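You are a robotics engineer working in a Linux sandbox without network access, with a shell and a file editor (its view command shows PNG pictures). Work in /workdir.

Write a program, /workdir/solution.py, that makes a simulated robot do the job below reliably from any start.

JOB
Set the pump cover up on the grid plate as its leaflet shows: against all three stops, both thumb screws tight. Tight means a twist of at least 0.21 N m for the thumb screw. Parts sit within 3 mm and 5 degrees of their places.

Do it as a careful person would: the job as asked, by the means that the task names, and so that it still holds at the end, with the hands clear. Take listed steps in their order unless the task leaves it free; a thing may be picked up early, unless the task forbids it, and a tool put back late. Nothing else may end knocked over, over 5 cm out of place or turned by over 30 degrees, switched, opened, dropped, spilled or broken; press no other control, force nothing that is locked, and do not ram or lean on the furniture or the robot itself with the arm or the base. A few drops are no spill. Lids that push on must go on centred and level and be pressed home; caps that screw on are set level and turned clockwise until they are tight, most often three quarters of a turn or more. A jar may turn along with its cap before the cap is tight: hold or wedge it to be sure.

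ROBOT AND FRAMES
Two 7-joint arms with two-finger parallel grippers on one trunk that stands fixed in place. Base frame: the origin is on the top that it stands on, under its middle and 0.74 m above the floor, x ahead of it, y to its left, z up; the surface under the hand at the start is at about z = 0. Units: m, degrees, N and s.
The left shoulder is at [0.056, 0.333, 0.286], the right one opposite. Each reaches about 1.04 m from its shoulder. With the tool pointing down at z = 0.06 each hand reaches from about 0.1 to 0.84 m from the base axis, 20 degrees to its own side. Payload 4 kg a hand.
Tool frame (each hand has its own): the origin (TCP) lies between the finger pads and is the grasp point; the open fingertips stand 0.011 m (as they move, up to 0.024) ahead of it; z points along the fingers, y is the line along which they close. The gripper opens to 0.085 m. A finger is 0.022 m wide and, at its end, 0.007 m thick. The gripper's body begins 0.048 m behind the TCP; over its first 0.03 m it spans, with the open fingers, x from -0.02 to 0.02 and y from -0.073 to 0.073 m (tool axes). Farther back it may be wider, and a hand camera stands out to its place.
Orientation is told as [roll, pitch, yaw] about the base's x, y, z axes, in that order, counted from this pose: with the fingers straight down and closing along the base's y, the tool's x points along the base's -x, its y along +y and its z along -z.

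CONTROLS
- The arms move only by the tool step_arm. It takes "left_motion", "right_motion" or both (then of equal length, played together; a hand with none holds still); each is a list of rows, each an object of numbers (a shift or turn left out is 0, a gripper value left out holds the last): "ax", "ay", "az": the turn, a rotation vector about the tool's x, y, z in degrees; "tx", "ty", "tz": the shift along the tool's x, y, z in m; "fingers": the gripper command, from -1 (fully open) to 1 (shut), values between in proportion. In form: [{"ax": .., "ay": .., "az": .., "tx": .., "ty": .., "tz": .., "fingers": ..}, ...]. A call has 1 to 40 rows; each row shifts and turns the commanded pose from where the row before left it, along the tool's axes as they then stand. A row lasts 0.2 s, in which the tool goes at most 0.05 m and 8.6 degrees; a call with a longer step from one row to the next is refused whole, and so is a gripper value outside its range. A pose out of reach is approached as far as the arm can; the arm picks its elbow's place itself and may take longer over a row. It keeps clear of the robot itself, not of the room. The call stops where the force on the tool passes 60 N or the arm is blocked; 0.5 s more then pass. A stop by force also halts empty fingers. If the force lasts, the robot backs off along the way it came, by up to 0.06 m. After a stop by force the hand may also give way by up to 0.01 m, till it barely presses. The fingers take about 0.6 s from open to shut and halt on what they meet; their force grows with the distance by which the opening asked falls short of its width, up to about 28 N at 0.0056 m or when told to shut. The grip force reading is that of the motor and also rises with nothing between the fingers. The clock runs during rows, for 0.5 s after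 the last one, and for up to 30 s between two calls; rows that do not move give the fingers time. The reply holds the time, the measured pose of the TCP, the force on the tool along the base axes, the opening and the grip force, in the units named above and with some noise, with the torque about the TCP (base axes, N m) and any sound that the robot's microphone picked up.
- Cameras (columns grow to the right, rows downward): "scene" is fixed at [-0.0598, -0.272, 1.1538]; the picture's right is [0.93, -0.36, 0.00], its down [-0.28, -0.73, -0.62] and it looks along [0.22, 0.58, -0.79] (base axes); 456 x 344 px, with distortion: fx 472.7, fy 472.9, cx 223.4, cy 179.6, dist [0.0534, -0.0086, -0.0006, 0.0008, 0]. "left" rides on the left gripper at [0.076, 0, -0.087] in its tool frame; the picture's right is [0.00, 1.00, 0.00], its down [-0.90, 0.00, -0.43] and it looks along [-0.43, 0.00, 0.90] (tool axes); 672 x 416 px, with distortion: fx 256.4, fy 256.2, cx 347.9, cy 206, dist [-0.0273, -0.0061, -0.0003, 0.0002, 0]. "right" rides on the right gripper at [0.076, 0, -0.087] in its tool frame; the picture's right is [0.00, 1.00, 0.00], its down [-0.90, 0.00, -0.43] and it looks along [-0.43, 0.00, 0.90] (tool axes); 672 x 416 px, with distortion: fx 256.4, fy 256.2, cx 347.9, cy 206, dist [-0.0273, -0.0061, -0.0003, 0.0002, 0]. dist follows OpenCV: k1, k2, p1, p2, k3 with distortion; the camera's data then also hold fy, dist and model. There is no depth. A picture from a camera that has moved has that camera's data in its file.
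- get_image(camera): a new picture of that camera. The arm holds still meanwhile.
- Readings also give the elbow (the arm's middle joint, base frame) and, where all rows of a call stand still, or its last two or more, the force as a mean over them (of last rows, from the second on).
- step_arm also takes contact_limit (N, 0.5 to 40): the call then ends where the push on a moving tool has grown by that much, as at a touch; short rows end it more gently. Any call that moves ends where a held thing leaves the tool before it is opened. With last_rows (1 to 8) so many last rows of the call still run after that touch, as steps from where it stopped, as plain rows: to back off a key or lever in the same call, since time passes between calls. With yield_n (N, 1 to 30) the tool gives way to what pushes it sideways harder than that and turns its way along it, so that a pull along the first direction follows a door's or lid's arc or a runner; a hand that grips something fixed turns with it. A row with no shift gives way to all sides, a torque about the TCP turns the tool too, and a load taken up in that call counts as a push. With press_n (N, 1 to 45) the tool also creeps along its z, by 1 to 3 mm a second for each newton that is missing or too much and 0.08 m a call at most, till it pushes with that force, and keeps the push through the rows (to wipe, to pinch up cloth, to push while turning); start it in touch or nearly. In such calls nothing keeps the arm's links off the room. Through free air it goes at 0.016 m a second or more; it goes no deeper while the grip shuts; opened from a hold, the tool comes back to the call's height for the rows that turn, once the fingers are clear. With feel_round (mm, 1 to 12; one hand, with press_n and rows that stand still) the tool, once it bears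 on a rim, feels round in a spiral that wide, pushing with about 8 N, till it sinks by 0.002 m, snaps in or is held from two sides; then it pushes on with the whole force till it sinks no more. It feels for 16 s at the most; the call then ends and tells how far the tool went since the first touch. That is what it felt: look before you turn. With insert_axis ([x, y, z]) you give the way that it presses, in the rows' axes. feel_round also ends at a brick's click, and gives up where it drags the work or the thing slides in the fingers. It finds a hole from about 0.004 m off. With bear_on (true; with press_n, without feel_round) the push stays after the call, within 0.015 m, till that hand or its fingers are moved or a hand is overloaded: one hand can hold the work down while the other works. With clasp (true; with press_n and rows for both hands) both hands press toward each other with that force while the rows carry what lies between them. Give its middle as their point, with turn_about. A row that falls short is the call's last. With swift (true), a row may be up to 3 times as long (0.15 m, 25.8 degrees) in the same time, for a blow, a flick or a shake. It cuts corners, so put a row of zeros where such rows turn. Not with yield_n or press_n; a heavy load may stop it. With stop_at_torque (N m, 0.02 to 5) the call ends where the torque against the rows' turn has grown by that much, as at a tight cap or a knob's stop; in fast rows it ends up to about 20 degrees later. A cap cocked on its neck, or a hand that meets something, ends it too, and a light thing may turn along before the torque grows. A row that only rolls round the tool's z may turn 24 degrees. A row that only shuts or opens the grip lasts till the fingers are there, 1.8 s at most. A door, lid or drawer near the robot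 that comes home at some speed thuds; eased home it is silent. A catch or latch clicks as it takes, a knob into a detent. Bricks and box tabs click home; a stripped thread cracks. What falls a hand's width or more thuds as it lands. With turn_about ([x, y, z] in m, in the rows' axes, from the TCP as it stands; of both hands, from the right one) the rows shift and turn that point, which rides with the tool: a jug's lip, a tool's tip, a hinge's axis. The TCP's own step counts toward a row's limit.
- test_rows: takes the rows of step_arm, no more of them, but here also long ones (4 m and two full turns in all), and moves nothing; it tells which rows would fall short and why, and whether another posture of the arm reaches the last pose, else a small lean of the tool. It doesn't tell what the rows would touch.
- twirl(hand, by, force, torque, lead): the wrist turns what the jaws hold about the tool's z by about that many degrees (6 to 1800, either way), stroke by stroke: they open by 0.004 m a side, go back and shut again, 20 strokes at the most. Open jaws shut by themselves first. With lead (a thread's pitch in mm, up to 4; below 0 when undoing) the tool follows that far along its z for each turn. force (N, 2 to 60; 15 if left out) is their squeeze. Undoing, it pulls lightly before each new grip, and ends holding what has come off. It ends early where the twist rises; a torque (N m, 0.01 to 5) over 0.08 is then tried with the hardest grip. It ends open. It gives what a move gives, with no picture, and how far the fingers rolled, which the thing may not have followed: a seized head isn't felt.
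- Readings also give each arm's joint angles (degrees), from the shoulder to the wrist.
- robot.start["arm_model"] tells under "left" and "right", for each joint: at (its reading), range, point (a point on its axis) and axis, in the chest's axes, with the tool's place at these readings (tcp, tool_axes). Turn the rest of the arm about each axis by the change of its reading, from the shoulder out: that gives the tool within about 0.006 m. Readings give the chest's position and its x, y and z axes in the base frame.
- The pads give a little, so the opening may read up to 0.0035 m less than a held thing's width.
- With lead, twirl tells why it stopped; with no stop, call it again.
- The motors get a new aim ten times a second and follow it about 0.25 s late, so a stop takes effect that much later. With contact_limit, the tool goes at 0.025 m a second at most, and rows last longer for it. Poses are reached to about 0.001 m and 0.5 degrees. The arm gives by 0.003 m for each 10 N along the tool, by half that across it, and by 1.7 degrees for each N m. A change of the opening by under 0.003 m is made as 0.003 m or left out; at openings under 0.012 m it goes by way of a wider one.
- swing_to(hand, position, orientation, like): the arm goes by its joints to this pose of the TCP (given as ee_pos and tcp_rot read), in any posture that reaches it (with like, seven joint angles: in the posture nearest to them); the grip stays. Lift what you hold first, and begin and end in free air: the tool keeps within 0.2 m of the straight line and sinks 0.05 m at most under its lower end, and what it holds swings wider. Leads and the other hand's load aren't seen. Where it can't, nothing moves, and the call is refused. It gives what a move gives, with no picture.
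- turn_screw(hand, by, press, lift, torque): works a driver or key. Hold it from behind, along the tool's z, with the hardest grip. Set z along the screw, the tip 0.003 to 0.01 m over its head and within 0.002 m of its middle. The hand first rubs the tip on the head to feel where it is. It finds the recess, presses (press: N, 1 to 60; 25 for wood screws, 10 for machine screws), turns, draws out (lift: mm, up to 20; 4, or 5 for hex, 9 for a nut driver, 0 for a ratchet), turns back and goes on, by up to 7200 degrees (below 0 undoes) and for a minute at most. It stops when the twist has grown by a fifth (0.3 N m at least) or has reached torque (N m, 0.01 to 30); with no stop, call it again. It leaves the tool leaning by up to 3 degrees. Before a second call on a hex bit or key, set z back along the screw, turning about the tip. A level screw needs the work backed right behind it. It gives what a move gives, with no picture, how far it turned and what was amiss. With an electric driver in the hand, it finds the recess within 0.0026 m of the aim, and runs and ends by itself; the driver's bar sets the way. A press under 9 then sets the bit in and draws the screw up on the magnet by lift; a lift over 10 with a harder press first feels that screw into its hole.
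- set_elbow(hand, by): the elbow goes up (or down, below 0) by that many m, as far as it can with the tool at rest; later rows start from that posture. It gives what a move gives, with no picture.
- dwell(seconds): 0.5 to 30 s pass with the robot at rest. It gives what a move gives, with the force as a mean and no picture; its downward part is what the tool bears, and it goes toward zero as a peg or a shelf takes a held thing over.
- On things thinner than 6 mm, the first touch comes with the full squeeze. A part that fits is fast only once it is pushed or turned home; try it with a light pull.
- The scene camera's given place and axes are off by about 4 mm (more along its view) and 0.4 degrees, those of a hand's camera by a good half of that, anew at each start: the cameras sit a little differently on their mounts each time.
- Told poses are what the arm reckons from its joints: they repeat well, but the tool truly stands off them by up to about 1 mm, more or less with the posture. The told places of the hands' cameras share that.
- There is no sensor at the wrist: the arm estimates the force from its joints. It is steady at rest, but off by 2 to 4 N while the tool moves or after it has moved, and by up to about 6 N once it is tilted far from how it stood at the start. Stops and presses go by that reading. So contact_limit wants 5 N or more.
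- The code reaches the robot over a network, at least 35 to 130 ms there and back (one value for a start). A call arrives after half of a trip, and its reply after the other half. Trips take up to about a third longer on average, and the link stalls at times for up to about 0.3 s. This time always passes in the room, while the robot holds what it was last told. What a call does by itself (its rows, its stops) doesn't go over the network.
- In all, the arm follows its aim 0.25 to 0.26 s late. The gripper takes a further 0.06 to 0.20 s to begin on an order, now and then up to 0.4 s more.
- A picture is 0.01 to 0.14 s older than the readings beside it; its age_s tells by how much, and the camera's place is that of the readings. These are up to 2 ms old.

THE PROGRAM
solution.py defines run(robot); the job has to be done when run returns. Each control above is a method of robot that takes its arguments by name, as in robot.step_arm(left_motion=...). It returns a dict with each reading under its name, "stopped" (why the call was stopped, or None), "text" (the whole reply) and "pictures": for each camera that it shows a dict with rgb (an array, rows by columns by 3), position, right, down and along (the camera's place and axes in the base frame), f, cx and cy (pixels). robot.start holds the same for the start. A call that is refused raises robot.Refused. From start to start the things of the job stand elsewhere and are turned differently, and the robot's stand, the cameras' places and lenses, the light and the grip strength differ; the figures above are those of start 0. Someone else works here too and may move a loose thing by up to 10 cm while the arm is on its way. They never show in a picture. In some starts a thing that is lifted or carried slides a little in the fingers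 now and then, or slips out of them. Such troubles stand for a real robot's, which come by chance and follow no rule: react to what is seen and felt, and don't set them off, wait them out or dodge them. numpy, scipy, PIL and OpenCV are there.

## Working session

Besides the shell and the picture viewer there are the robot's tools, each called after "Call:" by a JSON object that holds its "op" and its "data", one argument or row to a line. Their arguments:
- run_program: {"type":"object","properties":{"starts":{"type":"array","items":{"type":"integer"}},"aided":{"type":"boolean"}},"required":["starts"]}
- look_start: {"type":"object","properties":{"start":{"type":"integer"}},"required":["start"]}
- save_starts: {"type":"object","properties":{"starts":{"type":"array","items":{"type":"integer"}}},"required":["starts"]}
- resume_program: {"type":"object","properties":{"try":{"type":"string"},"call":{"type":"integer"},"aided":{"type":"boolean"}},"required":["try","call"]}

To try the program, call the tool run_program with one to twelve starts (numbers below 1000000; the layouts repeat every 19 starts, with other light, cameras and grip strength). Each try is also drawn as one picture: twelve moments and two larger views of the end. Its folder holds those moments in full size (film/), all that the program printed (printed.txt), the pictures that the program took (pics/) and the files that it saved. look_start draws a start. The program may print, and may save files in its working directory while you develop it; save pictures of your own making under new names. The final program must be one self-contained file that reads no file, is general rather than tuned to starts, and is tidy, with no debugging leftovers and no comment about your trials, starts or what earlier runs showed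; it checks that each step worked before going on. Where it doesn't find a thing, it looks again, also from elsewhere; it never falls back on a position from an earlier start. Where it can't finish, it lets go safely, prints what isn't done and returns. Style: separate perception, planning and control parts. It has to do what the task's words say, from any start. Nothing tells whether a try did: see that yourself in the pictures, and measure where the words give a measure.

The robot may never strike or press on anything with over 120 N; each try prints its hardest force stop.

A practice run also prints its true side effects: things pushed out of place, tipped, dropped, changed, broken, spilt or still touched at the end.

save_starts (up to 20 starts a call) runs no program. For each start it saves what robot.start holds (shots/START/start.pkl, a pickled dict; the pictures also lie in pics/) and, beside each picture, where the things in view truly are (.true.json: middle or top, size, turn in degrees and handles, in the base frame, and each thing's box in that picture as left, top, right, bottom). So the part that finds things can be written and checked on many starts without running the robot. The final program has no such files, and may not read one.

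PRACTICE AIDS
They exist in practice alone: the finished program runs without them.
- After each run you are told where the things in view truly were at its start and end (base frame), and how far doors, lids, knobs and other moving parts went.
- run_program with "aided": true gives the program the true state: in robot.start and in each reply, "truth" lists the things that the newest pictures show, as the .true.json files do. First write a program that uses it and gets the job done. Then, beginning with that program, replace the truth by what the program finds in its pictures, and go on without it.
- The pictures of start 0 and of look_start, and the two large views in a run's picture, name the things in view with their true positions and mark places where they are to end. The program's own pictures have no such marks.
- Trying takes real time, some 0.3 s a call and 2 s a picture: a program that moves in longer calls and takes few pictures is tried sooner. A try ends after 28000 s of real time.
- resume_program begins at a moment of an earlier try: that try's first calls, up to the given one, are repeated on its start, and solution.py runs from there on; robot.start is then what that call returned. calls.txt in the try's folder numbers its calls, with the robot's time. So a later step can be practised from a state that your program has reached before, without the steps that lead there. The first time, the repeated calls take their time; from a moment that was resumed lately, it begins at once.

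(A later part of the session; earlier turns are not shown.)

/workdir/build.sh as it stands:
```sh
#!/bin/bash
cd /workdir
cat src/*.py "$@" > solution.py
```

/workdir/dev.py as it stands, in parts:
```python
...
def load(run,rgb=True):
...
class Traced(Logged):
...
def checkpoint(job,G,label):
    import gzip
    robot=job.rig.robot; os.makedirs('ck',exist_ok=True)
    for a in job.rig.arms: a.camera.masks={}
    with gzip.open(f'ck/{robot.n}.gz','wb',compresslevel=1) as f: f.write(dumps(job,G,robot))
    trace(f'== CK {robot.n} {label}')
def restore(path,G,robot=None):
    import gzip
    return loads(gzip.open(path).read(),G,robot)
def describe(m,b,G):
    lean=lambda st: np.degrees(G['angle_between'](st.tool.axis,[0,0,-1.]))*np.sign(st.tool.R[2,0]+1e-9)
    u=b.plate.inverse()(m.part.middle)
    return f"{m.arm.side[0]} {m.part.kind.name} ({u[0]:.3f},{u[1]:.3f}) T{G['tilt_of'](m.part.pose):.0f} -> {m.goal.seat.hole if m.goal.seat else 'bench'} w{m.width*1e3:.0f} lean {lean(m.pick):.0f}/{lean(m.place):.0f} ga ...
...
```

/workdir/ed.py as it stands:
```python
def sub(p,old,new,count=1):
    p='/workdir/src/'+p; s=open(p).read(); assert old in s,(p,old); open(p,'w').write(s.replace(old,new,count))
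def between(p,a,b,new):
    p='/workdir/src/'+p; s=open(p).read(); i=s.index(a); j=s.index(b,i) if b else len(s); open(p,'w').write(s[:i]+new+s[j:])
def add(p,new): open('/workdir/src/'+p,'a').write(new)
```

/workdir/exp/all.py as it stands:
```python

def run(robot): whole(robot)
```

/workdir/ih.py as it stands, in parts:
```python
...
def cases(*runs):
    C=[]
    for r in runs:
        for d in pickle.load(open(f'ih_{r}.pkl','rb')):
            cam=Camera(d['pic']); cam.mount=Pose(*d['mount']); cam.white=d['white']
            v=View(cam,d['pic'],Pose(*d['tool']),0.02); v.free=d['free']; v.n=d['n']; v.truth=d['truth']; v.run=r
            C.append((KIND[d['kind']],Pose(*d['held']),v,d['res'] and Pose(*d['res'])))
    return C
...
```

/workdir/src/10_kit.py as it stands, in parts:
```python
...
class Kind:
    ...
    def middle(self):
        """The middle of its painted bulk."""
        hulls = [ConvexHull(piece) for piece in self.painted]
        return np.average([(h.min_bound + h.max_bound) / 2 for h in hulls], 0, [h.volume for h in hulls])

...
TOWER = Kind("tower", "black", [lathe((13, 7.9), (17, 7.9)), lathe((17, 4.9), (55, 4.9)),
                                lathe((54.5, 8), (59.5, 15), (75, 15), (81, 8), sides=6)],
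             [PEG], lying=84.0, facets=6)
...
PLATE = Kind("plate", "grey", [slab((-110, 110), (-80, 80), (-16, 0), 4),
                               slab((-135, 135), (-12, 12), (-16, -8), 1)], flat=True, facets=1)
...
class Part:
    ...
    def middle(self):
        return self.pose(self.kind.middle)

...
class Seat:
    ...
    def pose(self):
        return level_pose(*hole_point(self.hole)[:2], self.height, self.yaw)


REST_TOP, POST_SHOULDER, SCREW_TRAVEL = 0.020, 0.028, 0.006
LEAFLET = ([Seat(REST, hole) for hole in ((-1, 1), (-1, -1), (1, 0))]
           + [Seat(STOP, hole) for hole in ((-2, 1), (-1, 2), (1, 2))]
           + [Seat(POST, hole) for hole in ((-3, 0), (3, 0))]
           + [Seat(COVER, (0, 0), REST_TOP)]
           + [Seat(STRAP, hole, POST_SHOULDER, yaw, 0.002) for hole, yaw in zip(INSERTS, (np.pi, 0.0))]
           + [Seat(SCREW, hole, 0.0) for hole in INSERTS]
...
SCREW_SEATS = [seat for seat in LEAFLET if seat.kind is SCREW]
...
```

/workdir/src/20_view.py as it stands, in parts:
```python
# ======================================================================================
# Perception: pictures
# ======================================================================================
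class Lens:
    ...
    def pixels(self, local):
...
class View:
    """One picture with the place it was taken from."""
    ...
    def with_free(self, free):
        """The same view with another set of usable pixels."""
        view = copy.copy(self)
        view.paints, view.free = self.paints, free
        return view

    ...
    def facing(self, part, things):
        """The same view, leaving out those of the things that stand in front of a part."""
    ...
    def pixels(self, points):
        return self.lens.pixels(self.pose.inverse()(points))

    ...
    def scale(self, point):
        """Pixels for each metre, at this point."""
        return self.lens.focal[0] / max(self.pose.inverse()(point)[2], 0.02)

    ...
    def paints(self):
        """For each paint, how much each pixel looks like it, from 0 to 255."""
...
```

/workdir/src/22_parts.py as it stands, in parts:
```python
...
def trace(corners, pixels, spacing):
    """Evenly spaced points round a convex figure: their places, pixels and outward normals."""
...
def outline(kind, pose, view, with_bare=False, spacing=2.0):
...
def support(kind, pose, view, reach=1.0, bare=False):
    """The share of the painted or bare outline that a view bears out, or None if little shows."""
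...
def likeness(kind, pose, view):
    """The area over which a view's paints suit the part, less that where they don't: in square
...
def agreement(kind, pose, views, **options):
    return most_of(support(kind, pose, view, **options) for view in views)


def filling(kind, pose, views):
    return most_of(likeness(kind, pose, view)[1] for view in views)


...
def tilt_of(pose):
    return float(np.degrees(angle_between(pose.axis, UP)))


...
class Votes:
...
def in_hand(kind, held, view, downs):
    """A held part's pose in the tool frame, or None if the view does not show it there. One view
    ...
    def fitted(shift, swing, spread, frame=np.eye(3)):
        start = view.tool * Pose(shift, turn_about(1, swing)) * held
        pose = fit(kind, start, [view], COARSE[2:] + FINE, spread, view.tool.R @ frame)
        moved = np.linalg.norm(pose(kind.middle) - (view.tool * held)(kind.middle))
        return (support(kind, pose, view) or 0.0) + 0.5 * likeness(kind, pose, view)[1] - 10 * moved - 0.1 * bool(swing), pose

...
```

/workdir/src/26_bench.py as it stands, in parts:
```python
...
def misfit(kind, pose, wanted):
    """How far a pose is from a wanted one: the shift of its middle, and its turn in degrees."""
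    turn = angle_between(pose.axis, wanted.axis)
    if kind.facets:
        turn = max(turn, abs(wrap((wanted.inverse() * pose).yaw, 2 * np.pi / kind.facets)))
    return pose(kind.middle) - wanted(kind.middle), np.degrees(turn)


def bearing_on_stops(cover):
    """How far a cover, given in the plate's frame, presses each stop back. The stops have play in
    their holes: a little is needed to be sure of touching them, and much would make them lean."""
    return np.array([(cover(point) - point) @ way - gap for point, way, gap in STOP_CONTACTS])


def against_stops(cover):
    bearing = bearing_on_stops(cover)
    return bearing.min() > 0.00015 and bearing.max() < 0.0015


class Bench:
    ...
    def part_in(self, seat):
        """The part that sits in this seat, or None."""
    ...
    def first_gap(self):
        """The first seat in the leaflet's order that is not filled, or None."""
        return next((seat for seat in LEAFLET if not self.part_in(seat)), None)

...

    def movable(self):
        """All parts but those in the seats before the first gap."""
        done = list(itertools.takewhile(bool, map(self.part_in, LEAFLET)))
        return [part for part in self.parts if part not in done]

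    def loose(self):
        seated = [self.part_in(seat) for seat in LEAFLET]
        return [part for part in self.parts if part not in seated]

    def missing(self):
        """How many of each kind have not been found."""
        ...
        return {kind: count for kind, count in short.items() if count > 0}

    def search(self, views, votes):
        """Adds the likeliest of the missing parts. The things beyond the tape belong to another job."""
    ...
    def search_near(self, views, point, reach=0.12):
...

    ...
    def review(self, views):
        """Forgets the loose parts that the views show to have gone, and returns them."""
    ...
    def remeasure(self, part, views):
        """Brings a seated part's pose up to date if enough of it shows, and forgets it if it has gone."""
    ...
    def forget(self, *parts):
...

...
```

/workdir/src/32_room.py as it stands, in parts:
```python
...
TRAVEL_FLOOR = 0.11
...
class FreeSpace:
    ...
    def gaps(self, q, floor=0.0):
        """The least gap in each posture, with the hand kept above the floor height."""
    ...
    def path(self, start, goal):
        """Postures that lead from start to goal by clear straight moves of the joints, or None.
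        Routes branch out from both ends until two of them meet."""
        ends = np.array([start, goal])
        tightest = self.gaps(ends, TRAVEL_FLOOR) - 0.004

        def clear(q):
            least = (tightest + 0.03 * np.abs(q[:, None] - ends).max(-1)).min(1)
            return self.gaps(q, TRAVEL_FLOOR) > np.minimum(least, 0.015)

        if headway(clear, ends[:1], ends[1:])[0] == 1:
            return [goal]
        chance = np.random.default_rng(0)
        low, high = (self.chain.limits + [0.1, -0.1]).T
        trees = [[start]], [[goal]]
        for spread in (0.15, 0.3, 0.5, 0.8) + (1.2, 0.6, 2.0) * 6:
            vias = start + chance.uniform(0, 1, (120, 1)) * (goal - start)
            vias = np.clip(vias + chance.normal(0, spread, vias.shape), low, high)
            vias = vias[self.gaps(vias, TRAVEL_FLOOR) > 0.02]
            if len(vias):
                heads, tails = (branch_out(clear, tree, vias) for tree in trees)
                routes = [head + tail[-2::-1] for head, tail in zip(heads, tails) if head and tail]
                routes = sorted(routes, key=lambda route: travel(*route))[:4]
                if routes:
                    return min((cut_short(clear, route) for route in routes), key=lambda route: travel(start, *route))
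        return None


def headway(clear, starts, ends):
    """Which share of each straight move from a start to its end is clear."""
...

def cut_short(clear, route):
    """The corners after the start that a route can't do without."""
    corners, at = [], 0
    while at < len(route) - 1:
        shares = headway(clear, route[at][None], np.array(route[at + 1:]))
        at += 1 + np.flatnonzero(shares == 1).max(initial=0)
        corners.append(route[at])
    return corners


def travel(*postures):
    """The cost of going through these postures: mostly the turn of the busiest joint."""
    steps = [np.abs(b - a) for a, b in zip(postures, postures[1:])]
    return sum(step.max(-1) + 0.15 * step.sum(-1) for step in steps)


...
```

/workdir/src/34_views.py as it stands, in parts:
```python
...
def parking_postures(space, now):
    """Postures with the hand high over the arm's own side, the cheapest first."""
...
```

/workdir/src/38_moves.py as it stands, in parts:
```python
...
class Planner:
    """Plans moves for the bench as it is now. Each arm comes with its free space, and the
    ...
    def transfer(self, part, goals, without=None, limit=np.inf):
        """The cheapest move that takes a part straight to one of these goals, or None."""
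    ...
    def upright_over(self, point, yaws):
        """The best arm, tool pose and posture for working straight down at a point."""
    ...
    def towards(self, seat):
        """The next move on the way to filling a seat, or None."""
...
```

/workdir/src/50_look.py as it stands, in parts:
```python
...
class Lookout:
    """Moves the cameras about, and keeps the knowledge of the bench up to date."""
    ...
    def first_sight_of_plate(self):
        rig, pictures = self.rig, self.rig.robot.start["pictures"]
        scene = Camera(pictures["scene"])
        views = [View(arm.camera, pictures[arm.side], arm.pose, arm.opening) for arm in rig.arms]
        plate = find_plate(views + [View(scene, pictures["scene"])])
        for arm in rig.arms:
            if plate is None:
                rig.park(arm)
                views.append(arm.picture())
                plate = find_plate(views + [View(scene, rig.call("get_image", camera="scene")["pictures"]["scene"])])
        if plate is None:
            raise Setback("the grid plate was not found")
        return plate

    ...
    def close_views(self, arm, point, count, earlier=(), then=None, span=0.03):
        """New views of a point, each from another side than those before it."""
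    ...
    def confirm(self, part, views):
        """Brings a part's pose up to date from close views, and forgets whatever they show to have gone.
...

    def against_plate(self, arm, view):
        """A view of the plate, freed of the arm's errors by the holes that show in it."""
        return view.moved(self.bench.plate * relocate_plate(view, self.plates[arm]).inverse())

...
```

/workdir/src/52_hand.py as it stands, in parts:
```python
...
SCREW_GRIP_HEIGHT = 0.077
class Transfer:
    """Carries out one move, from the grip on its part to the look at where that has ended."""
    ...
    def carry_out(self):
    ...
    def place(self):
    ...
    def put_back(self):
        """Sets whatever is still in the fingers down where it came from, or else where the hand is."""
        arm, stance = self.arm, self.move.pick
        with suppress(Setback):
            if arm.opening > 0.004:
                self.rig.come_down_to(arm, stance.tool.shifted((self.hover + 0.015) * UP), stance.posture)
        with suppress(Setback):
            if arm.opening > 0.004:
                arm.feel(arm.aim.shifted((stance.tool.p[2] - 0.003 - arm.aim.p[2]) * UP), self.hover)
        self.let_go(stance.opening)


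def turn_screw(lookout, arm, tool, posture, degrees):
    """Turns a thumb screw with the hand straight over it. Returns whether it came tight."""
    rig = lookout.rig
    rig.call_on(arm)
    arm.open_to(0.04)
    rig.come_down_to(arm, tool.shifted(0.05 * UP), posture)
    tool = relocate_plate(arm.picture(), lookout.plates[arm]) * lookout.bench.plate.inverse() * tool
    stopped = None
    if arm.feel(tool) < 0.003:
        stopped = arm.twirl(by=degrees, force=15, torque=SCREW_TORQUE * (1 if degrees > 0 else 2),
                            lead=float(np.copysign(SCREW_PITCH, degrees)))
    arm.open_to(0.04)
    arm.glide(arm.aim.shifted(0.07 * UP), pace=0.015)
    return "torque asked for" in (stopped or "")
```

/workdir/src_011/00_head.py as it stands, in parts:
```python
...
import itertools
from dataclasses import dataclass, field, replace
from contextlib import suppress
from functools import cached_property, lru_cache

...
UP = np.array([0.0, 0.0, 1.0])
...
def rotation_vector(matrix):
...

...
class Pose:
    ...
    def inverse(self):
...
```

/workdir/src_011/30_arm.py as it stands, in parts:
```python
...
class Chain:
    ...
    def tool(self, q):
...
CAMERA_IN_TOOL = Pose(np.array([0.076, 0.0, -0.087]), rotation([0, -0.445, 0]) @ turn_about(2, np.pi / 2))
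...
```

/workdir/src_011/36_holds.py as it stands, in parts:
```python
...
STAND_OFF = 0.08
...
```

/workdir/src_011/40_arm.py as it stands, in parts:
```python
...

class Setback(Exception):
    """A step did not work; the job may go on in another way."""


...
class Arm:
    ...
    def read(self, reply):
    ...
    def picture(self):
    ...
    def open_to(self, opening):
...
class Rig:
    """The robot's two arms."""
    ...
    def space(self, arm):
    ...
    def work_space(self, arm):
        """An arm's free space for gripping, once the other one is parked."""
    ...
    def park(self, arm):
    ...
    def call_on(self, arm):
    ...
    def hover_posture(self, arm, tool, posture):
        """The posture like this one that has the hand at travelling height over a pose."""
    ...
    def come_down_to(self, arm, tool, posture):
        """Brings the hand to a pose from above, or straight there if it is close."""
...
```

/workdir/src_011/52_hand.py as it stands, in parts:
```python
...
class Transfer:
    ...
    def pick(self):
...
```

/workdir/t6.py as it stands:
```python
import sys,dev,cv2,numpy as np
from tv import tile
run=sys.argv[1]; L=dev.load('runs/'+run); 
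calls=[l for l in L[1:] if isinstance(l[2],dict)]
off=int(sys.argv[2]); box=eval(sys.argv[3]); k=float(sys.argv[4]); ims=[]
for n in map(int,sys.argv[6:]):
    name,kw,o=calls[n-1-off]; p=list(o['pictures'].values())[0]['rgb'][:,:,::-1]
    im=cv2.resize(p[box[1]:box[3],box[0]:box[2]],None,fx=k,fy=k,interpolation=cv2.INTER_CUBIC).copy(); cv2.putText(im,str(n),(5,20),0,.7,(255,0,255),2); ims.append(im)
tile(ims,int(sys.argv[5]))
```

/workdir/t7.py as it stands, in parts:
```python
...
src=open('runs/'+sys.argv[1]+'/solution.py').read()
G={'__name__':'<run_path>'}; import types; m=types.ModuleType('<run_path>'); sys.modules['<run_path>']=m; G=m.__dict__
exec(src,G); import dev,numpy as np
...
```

```bash
cd /workdir && sed -i 's/^def turn_screw(/def work_screw(/' src/52_hand.py && cat > src/54_job.py <<'E'


# ======================================================================================
# The job
# ======================================================================================

class Job:
    """Works through the leaflet, always at the first step that is not done."""
    MOST_STEPS, MOST_TRIES = 120, 14

    def __init__(self, rig):
        self.rig = rig
        self.lookout = Lookout(rig)
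        self.bench = self.lookout.bench
        self.setbacks, self.tries = [], Counter()
        self.transfer = None
        self.tight = set()
        self.clamped = self.finished = False

    def planner(self, arms=None):
        spaces = {arm: self.rig.work_space(arm) for arm in arms or self.lookout.plates}
        return Planner(self.bench, spaces, self.setbacks)

    def attempt(self, task):
        self.tries[task] += 1
        if self.tries[task] > self.MOST_TRIES:
            raise Failure(f"no way was found to {task}")

    def sighted(self, move):
        """The move as it is best made once its part has been seen from near by, or None if things
        are not as they were thought to be."""
        rig, arm, part, stance = self.rig, move.arm, move.part, move.pick
        rig.call_on(arm)
        hover = rig.hover_posture(arm, stance.stand_off, stance.posture)
        views = self.lookout.close_views(arm, part.middle, 1 if tilt_of(part.pose) < 10 else 2,
                                         [(stance.stand_off * CAMERA_IN_TOOL).p], hover)
        if not self.bench.review(views):
            arm.open_to(stance.opening)
            rig.come_down_to(arm, stance.stand_off, stance.posture)
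            if self.lookout.confirm(part, views + [arm.picture()]):
                return self.planner([arm]).transfer(part, [move.goal])
        self.lookout.search(arm, part.middle)
        return None

    def free_hand(self):
        transfer, self.transfer = self.transfer, None
        if transfer and transfer.arm.load:
            transfer.put_back()

    def make(self, move):
        """Makes a move; after a setback, frees the hand and finds out how things stand."""
        arm = move.arm
        try:
            final = self.sighted(move)
            if final:
                self.transfer = Transfer(self.lookout, final)
                self.transfer.carry_out()
                self.transfer = None
            else:
                self.setbacks.append((arm, move.pick.tool))
        except Setback as setback:
            print(f"Setback: {setback}.")
            self.setbacks += [(arm, move.pick.tool), (arm, move.place.tool)]
            if self.transfer:
                self.bench.forget(move.part)
                with suppress(Setback):
                    self.free_hand()
                self.lookout.find_again(arm)

    def fill(self, seat):
        self.attempt(f"bring the {seat} into place")
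        move = self.planner().towards(seat)
        if move:
            self.make(move)
        else:
            self.tries[f"bring the {seat} into place"] += 3
            self.lookout.survey()

    def turn(self, seat, degrees):
        """Turns a thumb screw that far, or until it is tight."""
        grip = self.bench.plate.inverse()(self.bench.part_in(seat).pose.p)[2] + SCREW_GRIP_HEIGHT
        stance = self.planner().upright_over(self.bench.plate(seat.pose(grip * UP)), np.radians(range(0, 360, 30)))
        self.tight.discard(seat)
        if work_screw(self.lookout, *stance, degrees):
            self.tight.add(seat)

    def inspect(self):
        self.lookout.inspect(min(self.lookout.plates, key=lambda arm: arm.pose.p[2]))

    def clamp(self):
        """Looks the set-up over, and takes the next step towards a cover that is clamped against its stops."""
        bench = self.bench
        self.attempt("clamp the cover")
        self.inspect()
        if not all(map(bench.part_in, LEAFLET[:LEAFLET.index(SCREW_SEATS[-1]) + 1])):
            return
        self.tight = {seat for seat in self.tight if bench.screwed_down(seat)}
        leeway = 0.0004 if self.tight else 0.0001
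        if self.tries["reseat"] < 3 and not against_stops(bench.plate.inverse() * bench.part_in(COVER_SEAT).pose, leeway):
            self.tries["reseat"] += 1
            for seat in filter(bench.screwed_down, SCREW_SEATS):
                self.turn(seat, -360)
            self.fill(COVER_SEAT)
        elif self.tight == set(SCREW_SEATS):
            self.clamped = True
        else:
            for seat in [*SCREW_SEATS, SCREW_SEATS[0]]:
                self.turn(seat, 1800)

    def advance(self):
        gap = self.bench.first_gap()
        if gap and (self.clamped or gap.kind is not TOWER):
            self.fill(gap)
        elif not self.clamped:
            self.clamp()
        else:
            self.attempt("check the set-up")
            self.inspect()
            self.finished = not self.bench.first_gap()

    def work(self):
        self.lookout.survey()
        for _ in range(self.MOST_STEPS):
            try:
                self.advance()
            except Setback as setback:
                print(f"Setback: {setback}.")
            if self.finished:
                return
        raise Failure("it took too many steps")

    def undone(self):
        return ([f"the {seat} is not in place" for seat in LEAFLET if not self.bench.part_in(seat)]
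                + [f"the {seat} is not tight" for seat in SCREW_SEATS if seat not in self.tight])


def run(robot):
    rig, job = Rig(robot), None
    try:
        job = Job(rig)
        job.work()
        print("The pump cover is set up.")
    except Failure as failure:
        print(f"Not finished: {failure}.")
        for line in job.undone() if job else ["nothing has been put in place"]:
            print(f"Not done: {line}.")
    finally:
        with suppress(Setback):
            if job:
                job.free_hand()
        for arm in rig.arms:
            with suppress(Setback):
                rig.park(arm)
E
python - <<'E'
from ed import *
sub('00_head.py','from dataclasses import dataclass, field, replace\nfrom contextlib import suppress\n','from collections import Counter\nfrom contextlib import suppress\nfrom dataclasses import dataclass, replace\n')
sub('40_arm.py','''class Setback(Exception):''','''class Failure(Exception):
    """The job can't be finished."""


class Setback(Exception):''')
sub('50_look.py','raise Setback("the grid plate was not found")','raise Failure("the grid plate was not found")')
sub('50_look.py','''                rig.park(arm)
                views''','''                with suppress(Setback):
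                    rig.park(arm)
                views''')
sub('50_look.py','''            rig.call_on(arm)
            postures = survey''','''            with suppress(Setback):
                rig.call_on(arm)
            postures = survey''')
sub('26_bench.py','''def against_stops(cover):
    bearing = bearing_on_stops(cover)
    return bearing.min() > 0.00015 and bearing.max() < 0.0015''','''def against_stops(cover, leeway=0.0):
    bearing = bearing_on_stops(cover)
    return bearing.min() > 0.00015 - leeway and bearing.max() < 0.0015 + leeway''')
sub('26_bench.py','''    def movable(self):''','''    def screwed_down(self, seat):
        return self.plate.inverse()(self.part_in(seat).pose.p)[2] < 0.002 - SCREW_TRAVEL

    def movable(self):''')
sub('50_look.py','''    def against_plate(''','''    def find_again(self, arm):
        """Looks for a part that has left this arm's hand, and for what it may have disturbed."""
        point = arm.pose.p + STAND_OFF * arm.pose.axis
        if np.linalg.norm((point - self.bench.plate.p)[:2]) < 0.2:
            self.inspect(arm)
        if self.bench.missing():
            self.search(arm, point)

    def against_plate(''')
E
cat > exp/spies.py <<'E'

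import sys; sys.path.insert(0,'/workdir'); import dev
G=globals()
def _d(a,b,k):
    c=np.zeros(3) if k.flat else k.middle
    return f"d{np.round((a(c)-b(c))*1e3,1).tolist()} r{np.round(np.degrees(rotation_vector(a.R@b.R.T)),1).tolist()}"
def _state(b):
    out=[]
    for seat in LEAFLET:
        p=b.part_in(seat)
        if p:
            s,t=misfit(p.kind,b.plate.inverse()*p.pose,seat.pose); out.append(f"{p.kind.name[-5:]}{np.round(s*1e3,1).tolist()}{t:.1f}".replace(' ',''))
    return ' '.join(out)
def _loose(b): return '; '.join(f"{p.kind.name[-5:]} {np.round(b.plate.inverse()(p.middle)*1e3).astype(int).tolist()} T{tilt_of(p.pose):.0f}" for p in b.loose())+f" missing {[k.name for k in b.missing()]}"
def install():
    S=dev.spy
    S(Planner,'towards',lambda m,s,seat: dev.describe(m,s.bench,G) if m else 'NONE')
    S(Job,'sighted',lambda m,s,m0: dev.describe(m,s.bench,G) if m else 'NONE')
    S(G,'in_hand',lambda r,k,held,v,d: 'NONE' if r is None else _d(r,held,k)+f" like {likeness(k,v.tool*r,v.with_free(v.free*0+1))[1]:.2f} agree {support(k,v.tool*r,v.with_free(v.free*0+1)) or 0:.2f}")
    S(G,'identify',lambda r,k,pt,v,b,e=(): e and (f"{r[1]:.2f} T{tilt_of(r[0]):.0f} "+_d(r[0],e[0],k) if r[0] else 'NONE'))
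    S(Bench,'review',lambda r,s,*a: r and 'GONE '+str([(p.kind.name,p.middle.round(3).tolist()) for p in r]))
    S(Bench,'take_stock',lambda r,s,v: f"{len(v)} views, {len(s.holders)} holders; "+_loose(s))
    S(Bench,'search_near',lambda r,s,*a: _loose(s))
    S(Lookout,'inspect',lambda r,s,a: _state(s.bench))
    S(Transfer,'release',lambda r,s,p: 'ended '+_d(s.part.pose,s.move.place.part_pose,s.kind))
    S(Lookout,'calibrate',lambda r,s,a,v: f"{a.side} {a in s.plates and (s.plates[a].p.round(4).tolist(),round(float(np.degrees(s.plates[a].yaw)),2))} mount {_d(a.camera.mount,CAMERA_IN_TOOL,PLATE)}")
    S(G,'bearing_on_stops',lambda r,c: str((r*1e3).round(2)))
    S(G,'still_there',lambda r,k,p,v: f"{k.name} NONE" if r is None else filling(k,r,v)+agreement(k,r,v)<1.3 and f"{k.name} "+_d(r,p,k)+f" like {filling(k,r,v):.2f} agree {agreement(k,r,v):.2f}")
    import builtins
    G['print']=lambda *a: (dev.trace('PRINT',*a),builtins.print(*a))
    adv=Job.advance
    def advance(s): dev.checkpoint(s,G,str(s.bench.first_gap())); adv(s)
    Job.advance=advance
_run=run
def whole(robot,ck=None):
    install(); robot=dev.Traced(robot)
    if not ck: return _run(robot)
    robot.n=int(ck.split('/')[-1]); job=dev.restore(f'/workdir/runs/{ck.split("/")[0]}/ck/{robot.n}.gz',G,robot)
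    for a in job.rig.arms: a.read(robot.start)
    survey=Lookout.survey
    def skip(s): Lookout.survey=survey
    Lookout.survey=skip; G['Rig'],G['Job']=(lambda r:job.rig),(lambda r:job)
    _run(robot)
E
cat > t8.py <<'E'
from ih import *
C=cases('011_start3','011_start1')
import time
for i,(k,h,v,r) in enumerate(C):
    first=i==0 or C[i-1][3] is None or np.abs(C[i-1][3].p-h.p).max()>1e-9
    t=time.time()
    if not first and v.n!=132: h=last
    last=r=in_hand(k,h,v,() if first else [-v.tool.R[2]])
    print(v.n,k.name[-5:],first,((r(k.middle)-h(k.middle))*1e3).round(1),np.degrees(rotation_vector(r.R@h.R.T)).round(1),f'{time.time()-t:.1f}')
E
./build.sh && python t8.py
```

```text
54 rest True [-0.5 -0.   0.1] [-0.  -0.1  0. ] 0.0
59 rest False [-0.1 -0.1  0.2] [-0. -0. -0.] 0.0
78 rest True [-0.3  0.2  0.1] [-0.  -0.1 -0. ] 0.0
83 rest False [-0.  -0.1  0.5] [-0.  0. -0.] 0.0
105 rest True [0.4 0.1 0.4] [-0. -0.  0.] 0.0
110 rest False [0.  0.1 0.3] [-0. -0.  0.] 0.0
127 stop True [-0.1  0.2  0.1] [ 0.  -0.2 -0. ] 0.0
132 stop False [-0.   0.1  0.4] [-0.  0.  0.] 0.0
149 stop True [-0.2  0.2 -0.2] [0.  0.2 0. ] 0.0
152 stop False [-0.   0.1 -0. ] [ 0. -0. -0.] 0.0
170 stop True [-0.1  0.3  0.1] [ 0.  -0.1 -0. ] 0.0
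175 stop False [-0.   0.2  7.2] [ 0.  0. -0.] 0.0
191 stop True [-0.2  0.3 -0. ] [ 0. -0. -0.] 0.0
196 stop False [-0.  0. -0.] [ 0.  0. -0.] 0.0
216  post True [ 0.2 -0.2  0.1] [-0.  -0.1 -0. ] 0.0
221  post False [0.  0.1 2.7] [0. 0. 0.] 0.0
230  post False [0.  0.1 0.1] [0. 0. 0.] 0.0
239  post False [-0.  -0.1  0.1] [0. 0. 0.] 0.0
273  post True [-0.2 -0.1 -0.1] [-0.   0.1  0. ] 0.0
278  post False [0.  0.2 0.1] [0. 0. 0.] 0.0
296  post True [ 0.3 -0.1  0.1] [ 0.  -0.1  0. ] 0.0
301  post False [-0.  -0.1  0.3] [0. 0. 0.] 0.0
324 cover True [0.2 0.1 0.2] [ 0.   0.1 -0.1] 0.0
329 cover False [-0.   0.   0.2] [-0.  0.  0.] 0.1
348 strap True [-0.7  0.2 -0.1] [0.  0.  0.1] 0.0
353 strap False [-0.  0.  1.] [ 0.  0. -0.] 0.1
371 strap True [-0.2 -0.   0. ] [-0.  -0.1 -0. ] 0.0
393 strap True [-0.4 -0.3 -0.2] [-0.  -0.1 -0.1] 0.0
403 strap False [-0.   0.2 -0.1] [ 0. -0.  0.] 0.1
420 screw True [ 0.  -0.2  0.1] [ 0. -0.  0.] 0.0
425 screw False [-0.  -0.1  0.2] [ 0.  0. -0.] 0.1
461 screw True [-0.8  0.2 -0.2] [-0.   0.   0.2] 0.0
60 rest True [0.1 0.2 0.2] [ 0.  -0.1 -0. ] 0.0
65 rest False [-0.1 -0.   0.3] [ 0. -0. -0.] 0.0
85 rest True [-0.2  0.1  0. ] [-0. -0.  0.] 0.0
90 rest False [-0.  -0.1 -0.1] [ 0.  0. -0.] 0.0
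```

```bash
cd /workdir && cat > rs.py <<'E'
# restore checkpoints offline, with the current code
import sys,types,os,time
src=''.join(open(f'/workdir/src/{f}').read() for f in sorted(os.listdir('/workdir/src')) if f.endswith('.py'))+open('/workdir/exp/spies.py').read()
m=types.ModuleType('<run_path>'); sys.modules['<run_path>']=m; G=m.__dict__; exec(compile(src,'/tmp/all.py','exec'),G); open('/tmp/all.py','w').write(src)
globals().update({k:v for k,v in G.items() if not k.startswith('__') and k!='run'})
np.set_printoptions(precision=4,suppress=True,linewidth=170)
_L={}
def log(run):
    if run not in _L: _L[run]=dev.load('/workdir/runs/'+run)
    return _L[run]
def first_call(run):
    import re
    return int(re.search(r'#(\d+) ',open(f'/workdir/runs/{run}/trace.txt').read()).group(1))
def calls(run): 
    L=[l for l in log(run)[1:] if isinstance(l[2],dict)]; n=first_call(run)
    return {n+i:l for i,l in enumerate(L)}
def job_at(run,n): return dev.restore(f'/workdir/runs/{run}/ck/{n}.gz',G,None)
def views(run,job,*ns):
    V={}
    for a in job.rig.arms: a.read(log(run)[0][2])
    for n,(name,kw,o) in calls(run).items():
        if n>max(ns): break
        for a in job.rig.arms: a.read(o)
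        if n in ns and name=='get_image':
            a=job.rig.arms[kw['camera']=='right']; v=View(a.camera,o['pictures'][a.side],a.pose,a.opening); v.arm=a; v.n=n; v.truth=o.get('truth'); V[n]=v
    return list(V.values())
def tile(ims,n,f='/workdir/v/a.png'):
    h=max(i.shape[0] for i in ims);w=max(i.shape[1] for i in ims)
    ims=[cv2.copyMakeBorder(i,0,h-i.shape[0],0,w-i.shape[1],0) for i in ims]
    ims=ims+[ims[0]*0]*(-len(ims)%n)
    cv2.imwrite(f,np.vstack([np.hstack(ims[i:i+n]) for i in range(0,len(ims),n)]))
def overlay(v,parts,centre=None,half=0.05,size=300,paint=None):
    centre=parts[0].middle if centre is None else centre
    c=v.pixels(centre);h=half*v.scale(centre);k=size/2/h
    M=np.array([[k,0,size/2-k*c[0]],[0,k,size/2-k*c[1]]])
    im=cv2.warpAffine(v.rgb[:,:,::-1] if paint is None else np.dstack([v.paints[paint]]*3),M,(size,size),flags=cv2.INTER_CUBIC)
    for part in parts:
        for p in outline(part.kind,part.pose,v.facing(part,parts),True).pixels: cv2.circle(im,tuple(int(round(x*8)) for x in M@[*p,1]),5,(255,0,255),-1,cv2.LINE_AA,3)
    cv2.putText(im,str(getattr(v,'n','')),(5,20),0,.6,(255,0,255),2)
    return im
E
cat > t9.py <<'E'
from rs import *
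job=job_at('011_start1',95); views('011_start1',job,125); rig=job.rig; a=rig.arms[0]
rig.parking={}; sp=rig.space(a); print(sp.gaps(a.posture[None],TRAVEL_FLOOR),np.degrees(a.posture))
for q in parking_postures(sp,a.posture)[:4]:
    t=time.time(); p=sp.path(a.posture,q); print(p and (len(p),travel(a.posture,*p),travel(a.posture,q)),time.time()-t)
job=job_at('011_start3',408); b=job.bench
for ns in ((438,442,444,446,449),(468,470,472)):
    V=[job.lookout.against_plate(v.arm,v) for v in views('011_start3',job,*ns)]
    t=time.time()
    for seat in reversed(LEAFLET):
        p=b.part_in(seat)
        if p: b.remeasure(p,V)
    b.review(V); b.search_near(V,b.plate.p,.16)
    print(_state(b),'\n',_loose(b),time.time()-t)
tile([overlay(v,b.parts,b.plate([0,0,.02]),.125,600) for v in V],2)
E
python t9.py
```

```text
[0.0738] [-83.4 -36.2  81.4 118.8  24.6  91.2 -76.3]
(4, np.float64(8.306113158668179), np.float64(2.0916233649799922)) 0.09135222434997559
(4, np.float64(7.930040150337173), np.float64(2.155244510369046)) 0.0901949405670166
(4, np.float64(8.281978253181341), np.float64(2.155676294903354)) 0.08941459655761719
(4, np.float64(7.254889720548741), np.float64(2.180675263972165)) 0.1396348476409912Traceback (most recent call last):
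  File "/workdir/t9.py", line 14, in <module>
    print(_state(b),'\n',_loose(b),time.time()-t)
          ^^^^^^
NameError: name '_state' is not defined
```

View /workdir/v/a.png

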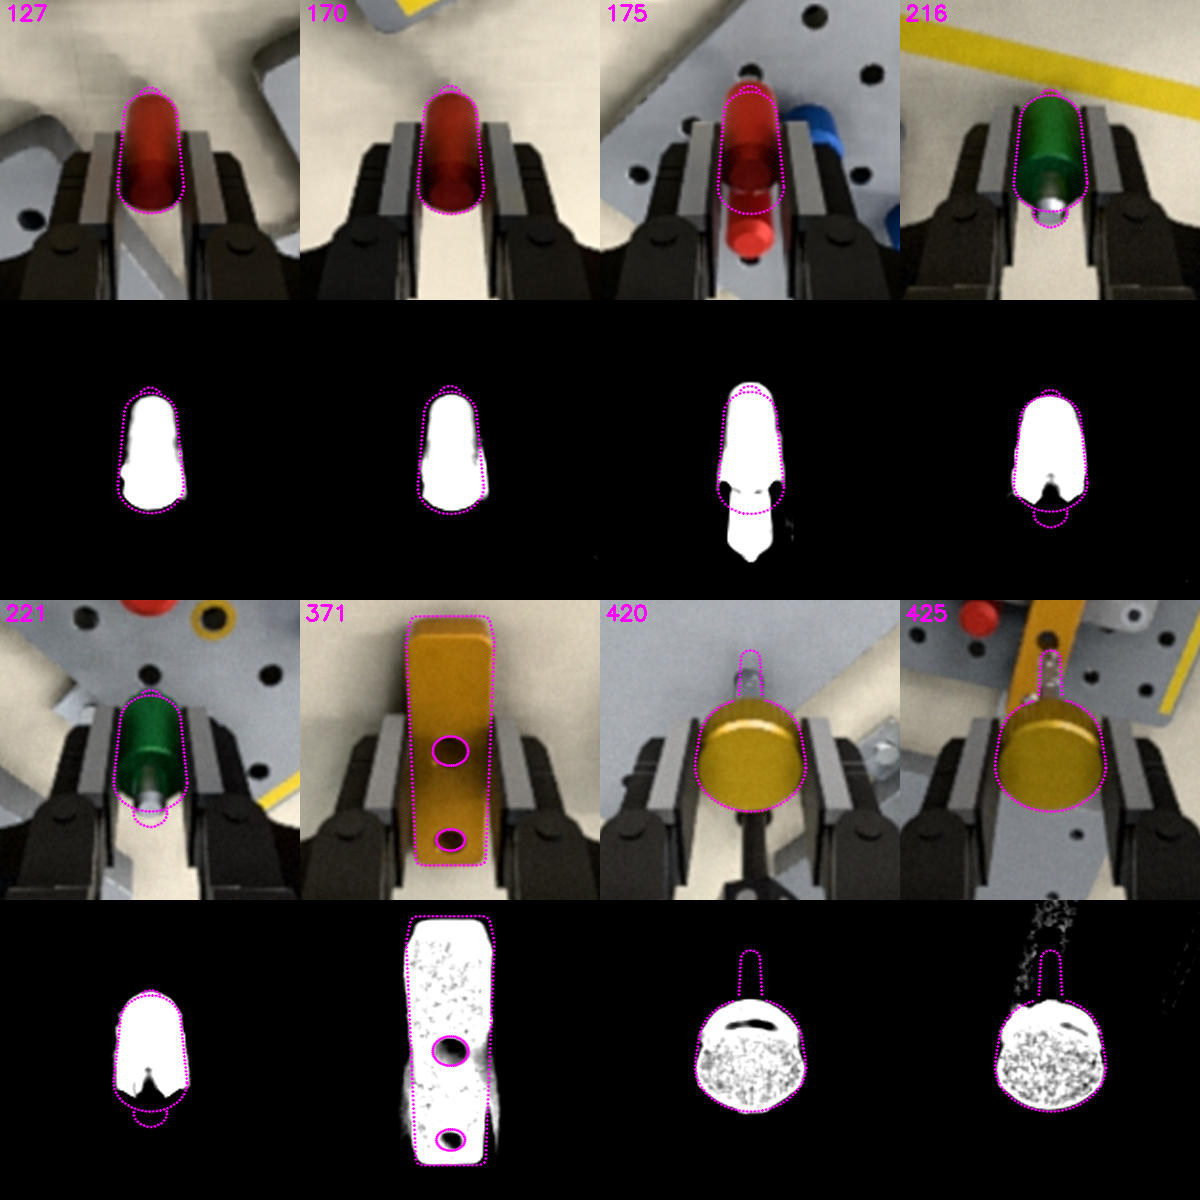

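```bash
cd /workdir && python - <<'E'
from ed import *
between('32_room.py','def cut_short(','def travel(','''def cut_short(clear, route, chance):
    """The corners of a route after its start, once those that are needless have been left out
    and the others drawn in as far as they go."""
    for _ in range(4):
        corners, at = route[:1], 0
        while at < len(route) - 1:
            shares = headway(clear, route[at][None], np.array(route[at + 1:]))
            at += 1 + np.flatnonzero(shares == 1).max(initial=0)
            corners.append(route[at])
        route = corners
        for i in range(1, len(route) - 1):
            before, corner, after = route[i - 1:i + 2]
            options = corner + chance.uniform(0, 1, (40, 7)) ** 2 * ((before + after) / 2 - corner)
            options = options[headway(clear, before[None], options) + headway(clear, options, after[None]) == 2]
            route[i] = min([corner, *options], key=lambda option: travel(before, option, after))
    return route[1:]


''')
sub('32_room.py','''                routes = sorted(routes, key=lambda route: travel(*route))[:4]
                if routes:
                    return min((cut_short(clear, route) for route in routes), key=lambda route: travel(start, *route))''','''                if routes:
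                    return cut_short(clear, min(routes, key=lambda route: travel(*route)), chance)''')
E
sed -i "s/if not k.startswith('__') and k!='run'/if not k.startswith('__') and k!='run'/; " rs.py; sed -i 's/^from rs import \*/from rs import *\nfrom rs import _state,_loose/' t9.py; python t9.py
```

```text
[0.0738] [-83.4 -36.2  81.4 118.8  24.6  91.2 -76.3]
(3, np.float64(5.923031954374755), np.float64(2.0916233649799922)) 0.40855908393859863
(3, np.float64(5.0430813060487365), np.float64(2.155244510369046)) 0.4096658229827881
(3, np.float64(5.904058986073746), np.float64(2.155676294903354)) 0.410386323928833
(4, np.float64(3.4410837721730205), np.float64(2.180675263972165)) 0.4045290946960449
rest[0.2,0.3,-0.1]0.4 rest[0.3,-0.2,-0.5]0.7 rest[-0.2,0.3,0.6]0.5 stop[-0.2,0.5,-0.4]0.8 stop[-0.1,2.2,0.5]2.2 stop[-0.3,-0.2,-0.5]0.2 post[0.1,0.2,-0.2]0.4 post[-0.3,-0.0,1.2]1.7 strap[-0.8,0.6,0.6]3.1 strap[1.1,-0.3,-0.4]0.8 
 cover [6, 5, 28] T1; screw [311, 64, -2] T80; screw [192, 11, 49] T0; tower [143, 56, 44] T0; tower [149, -103, 44] T0 missing [] 1.033310890197754
rest[0.2,0.3,-0.1]0.4 rest[0.3,-0.2,-0.5]0.7 rest[-0.2,0.3,0.6]0.5 stop[-1.7,1.0,0.7]2.5 stop[-0.1,1.3,0.5]3.7 stop[0.0,0.5,-0.1]1.2 post[0.1,0.2,-0.2]0.4 post[-0.3,-0.0,1.2]1.7 strap[0.5,-0.7,-0.1]0.9 
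 cover [6, 5, 28] T1; strap [-65, -8, 34] T0; screw [311, 64, -2] T80; screw [192, 11, 49] T0; tower [143, 56, 44] T0; tower [149, -103, 44] T0 missing [] 0.7208809852600098
```

View /workdir/v/a.png

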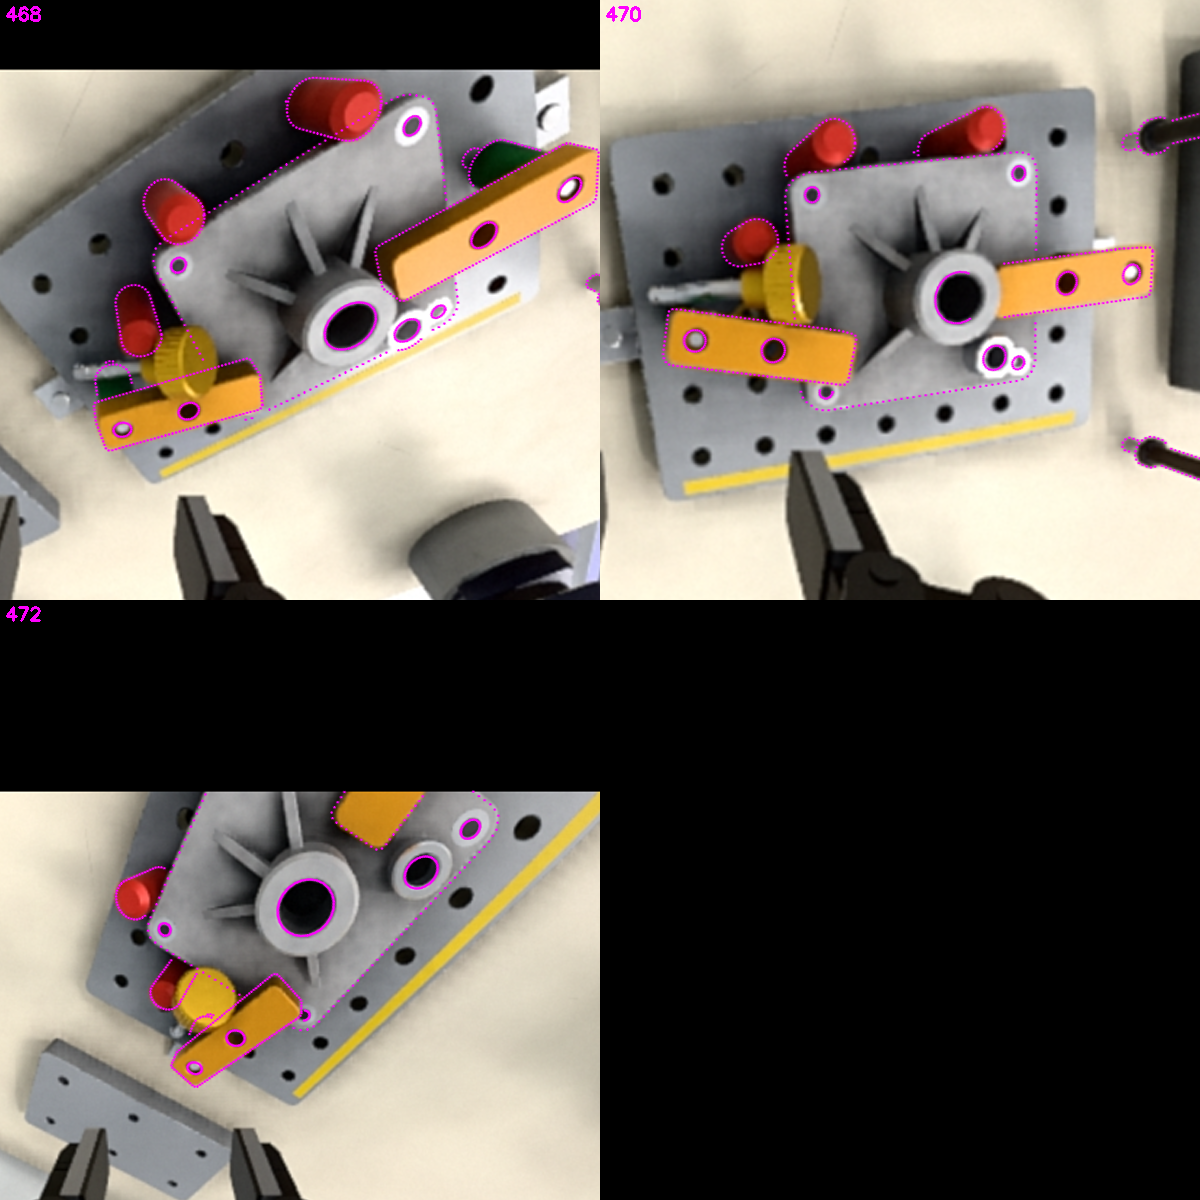

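```bash
cd /workdir && ./build.sh exp/spies.py exp/all.py
```

```text
(no output)
```

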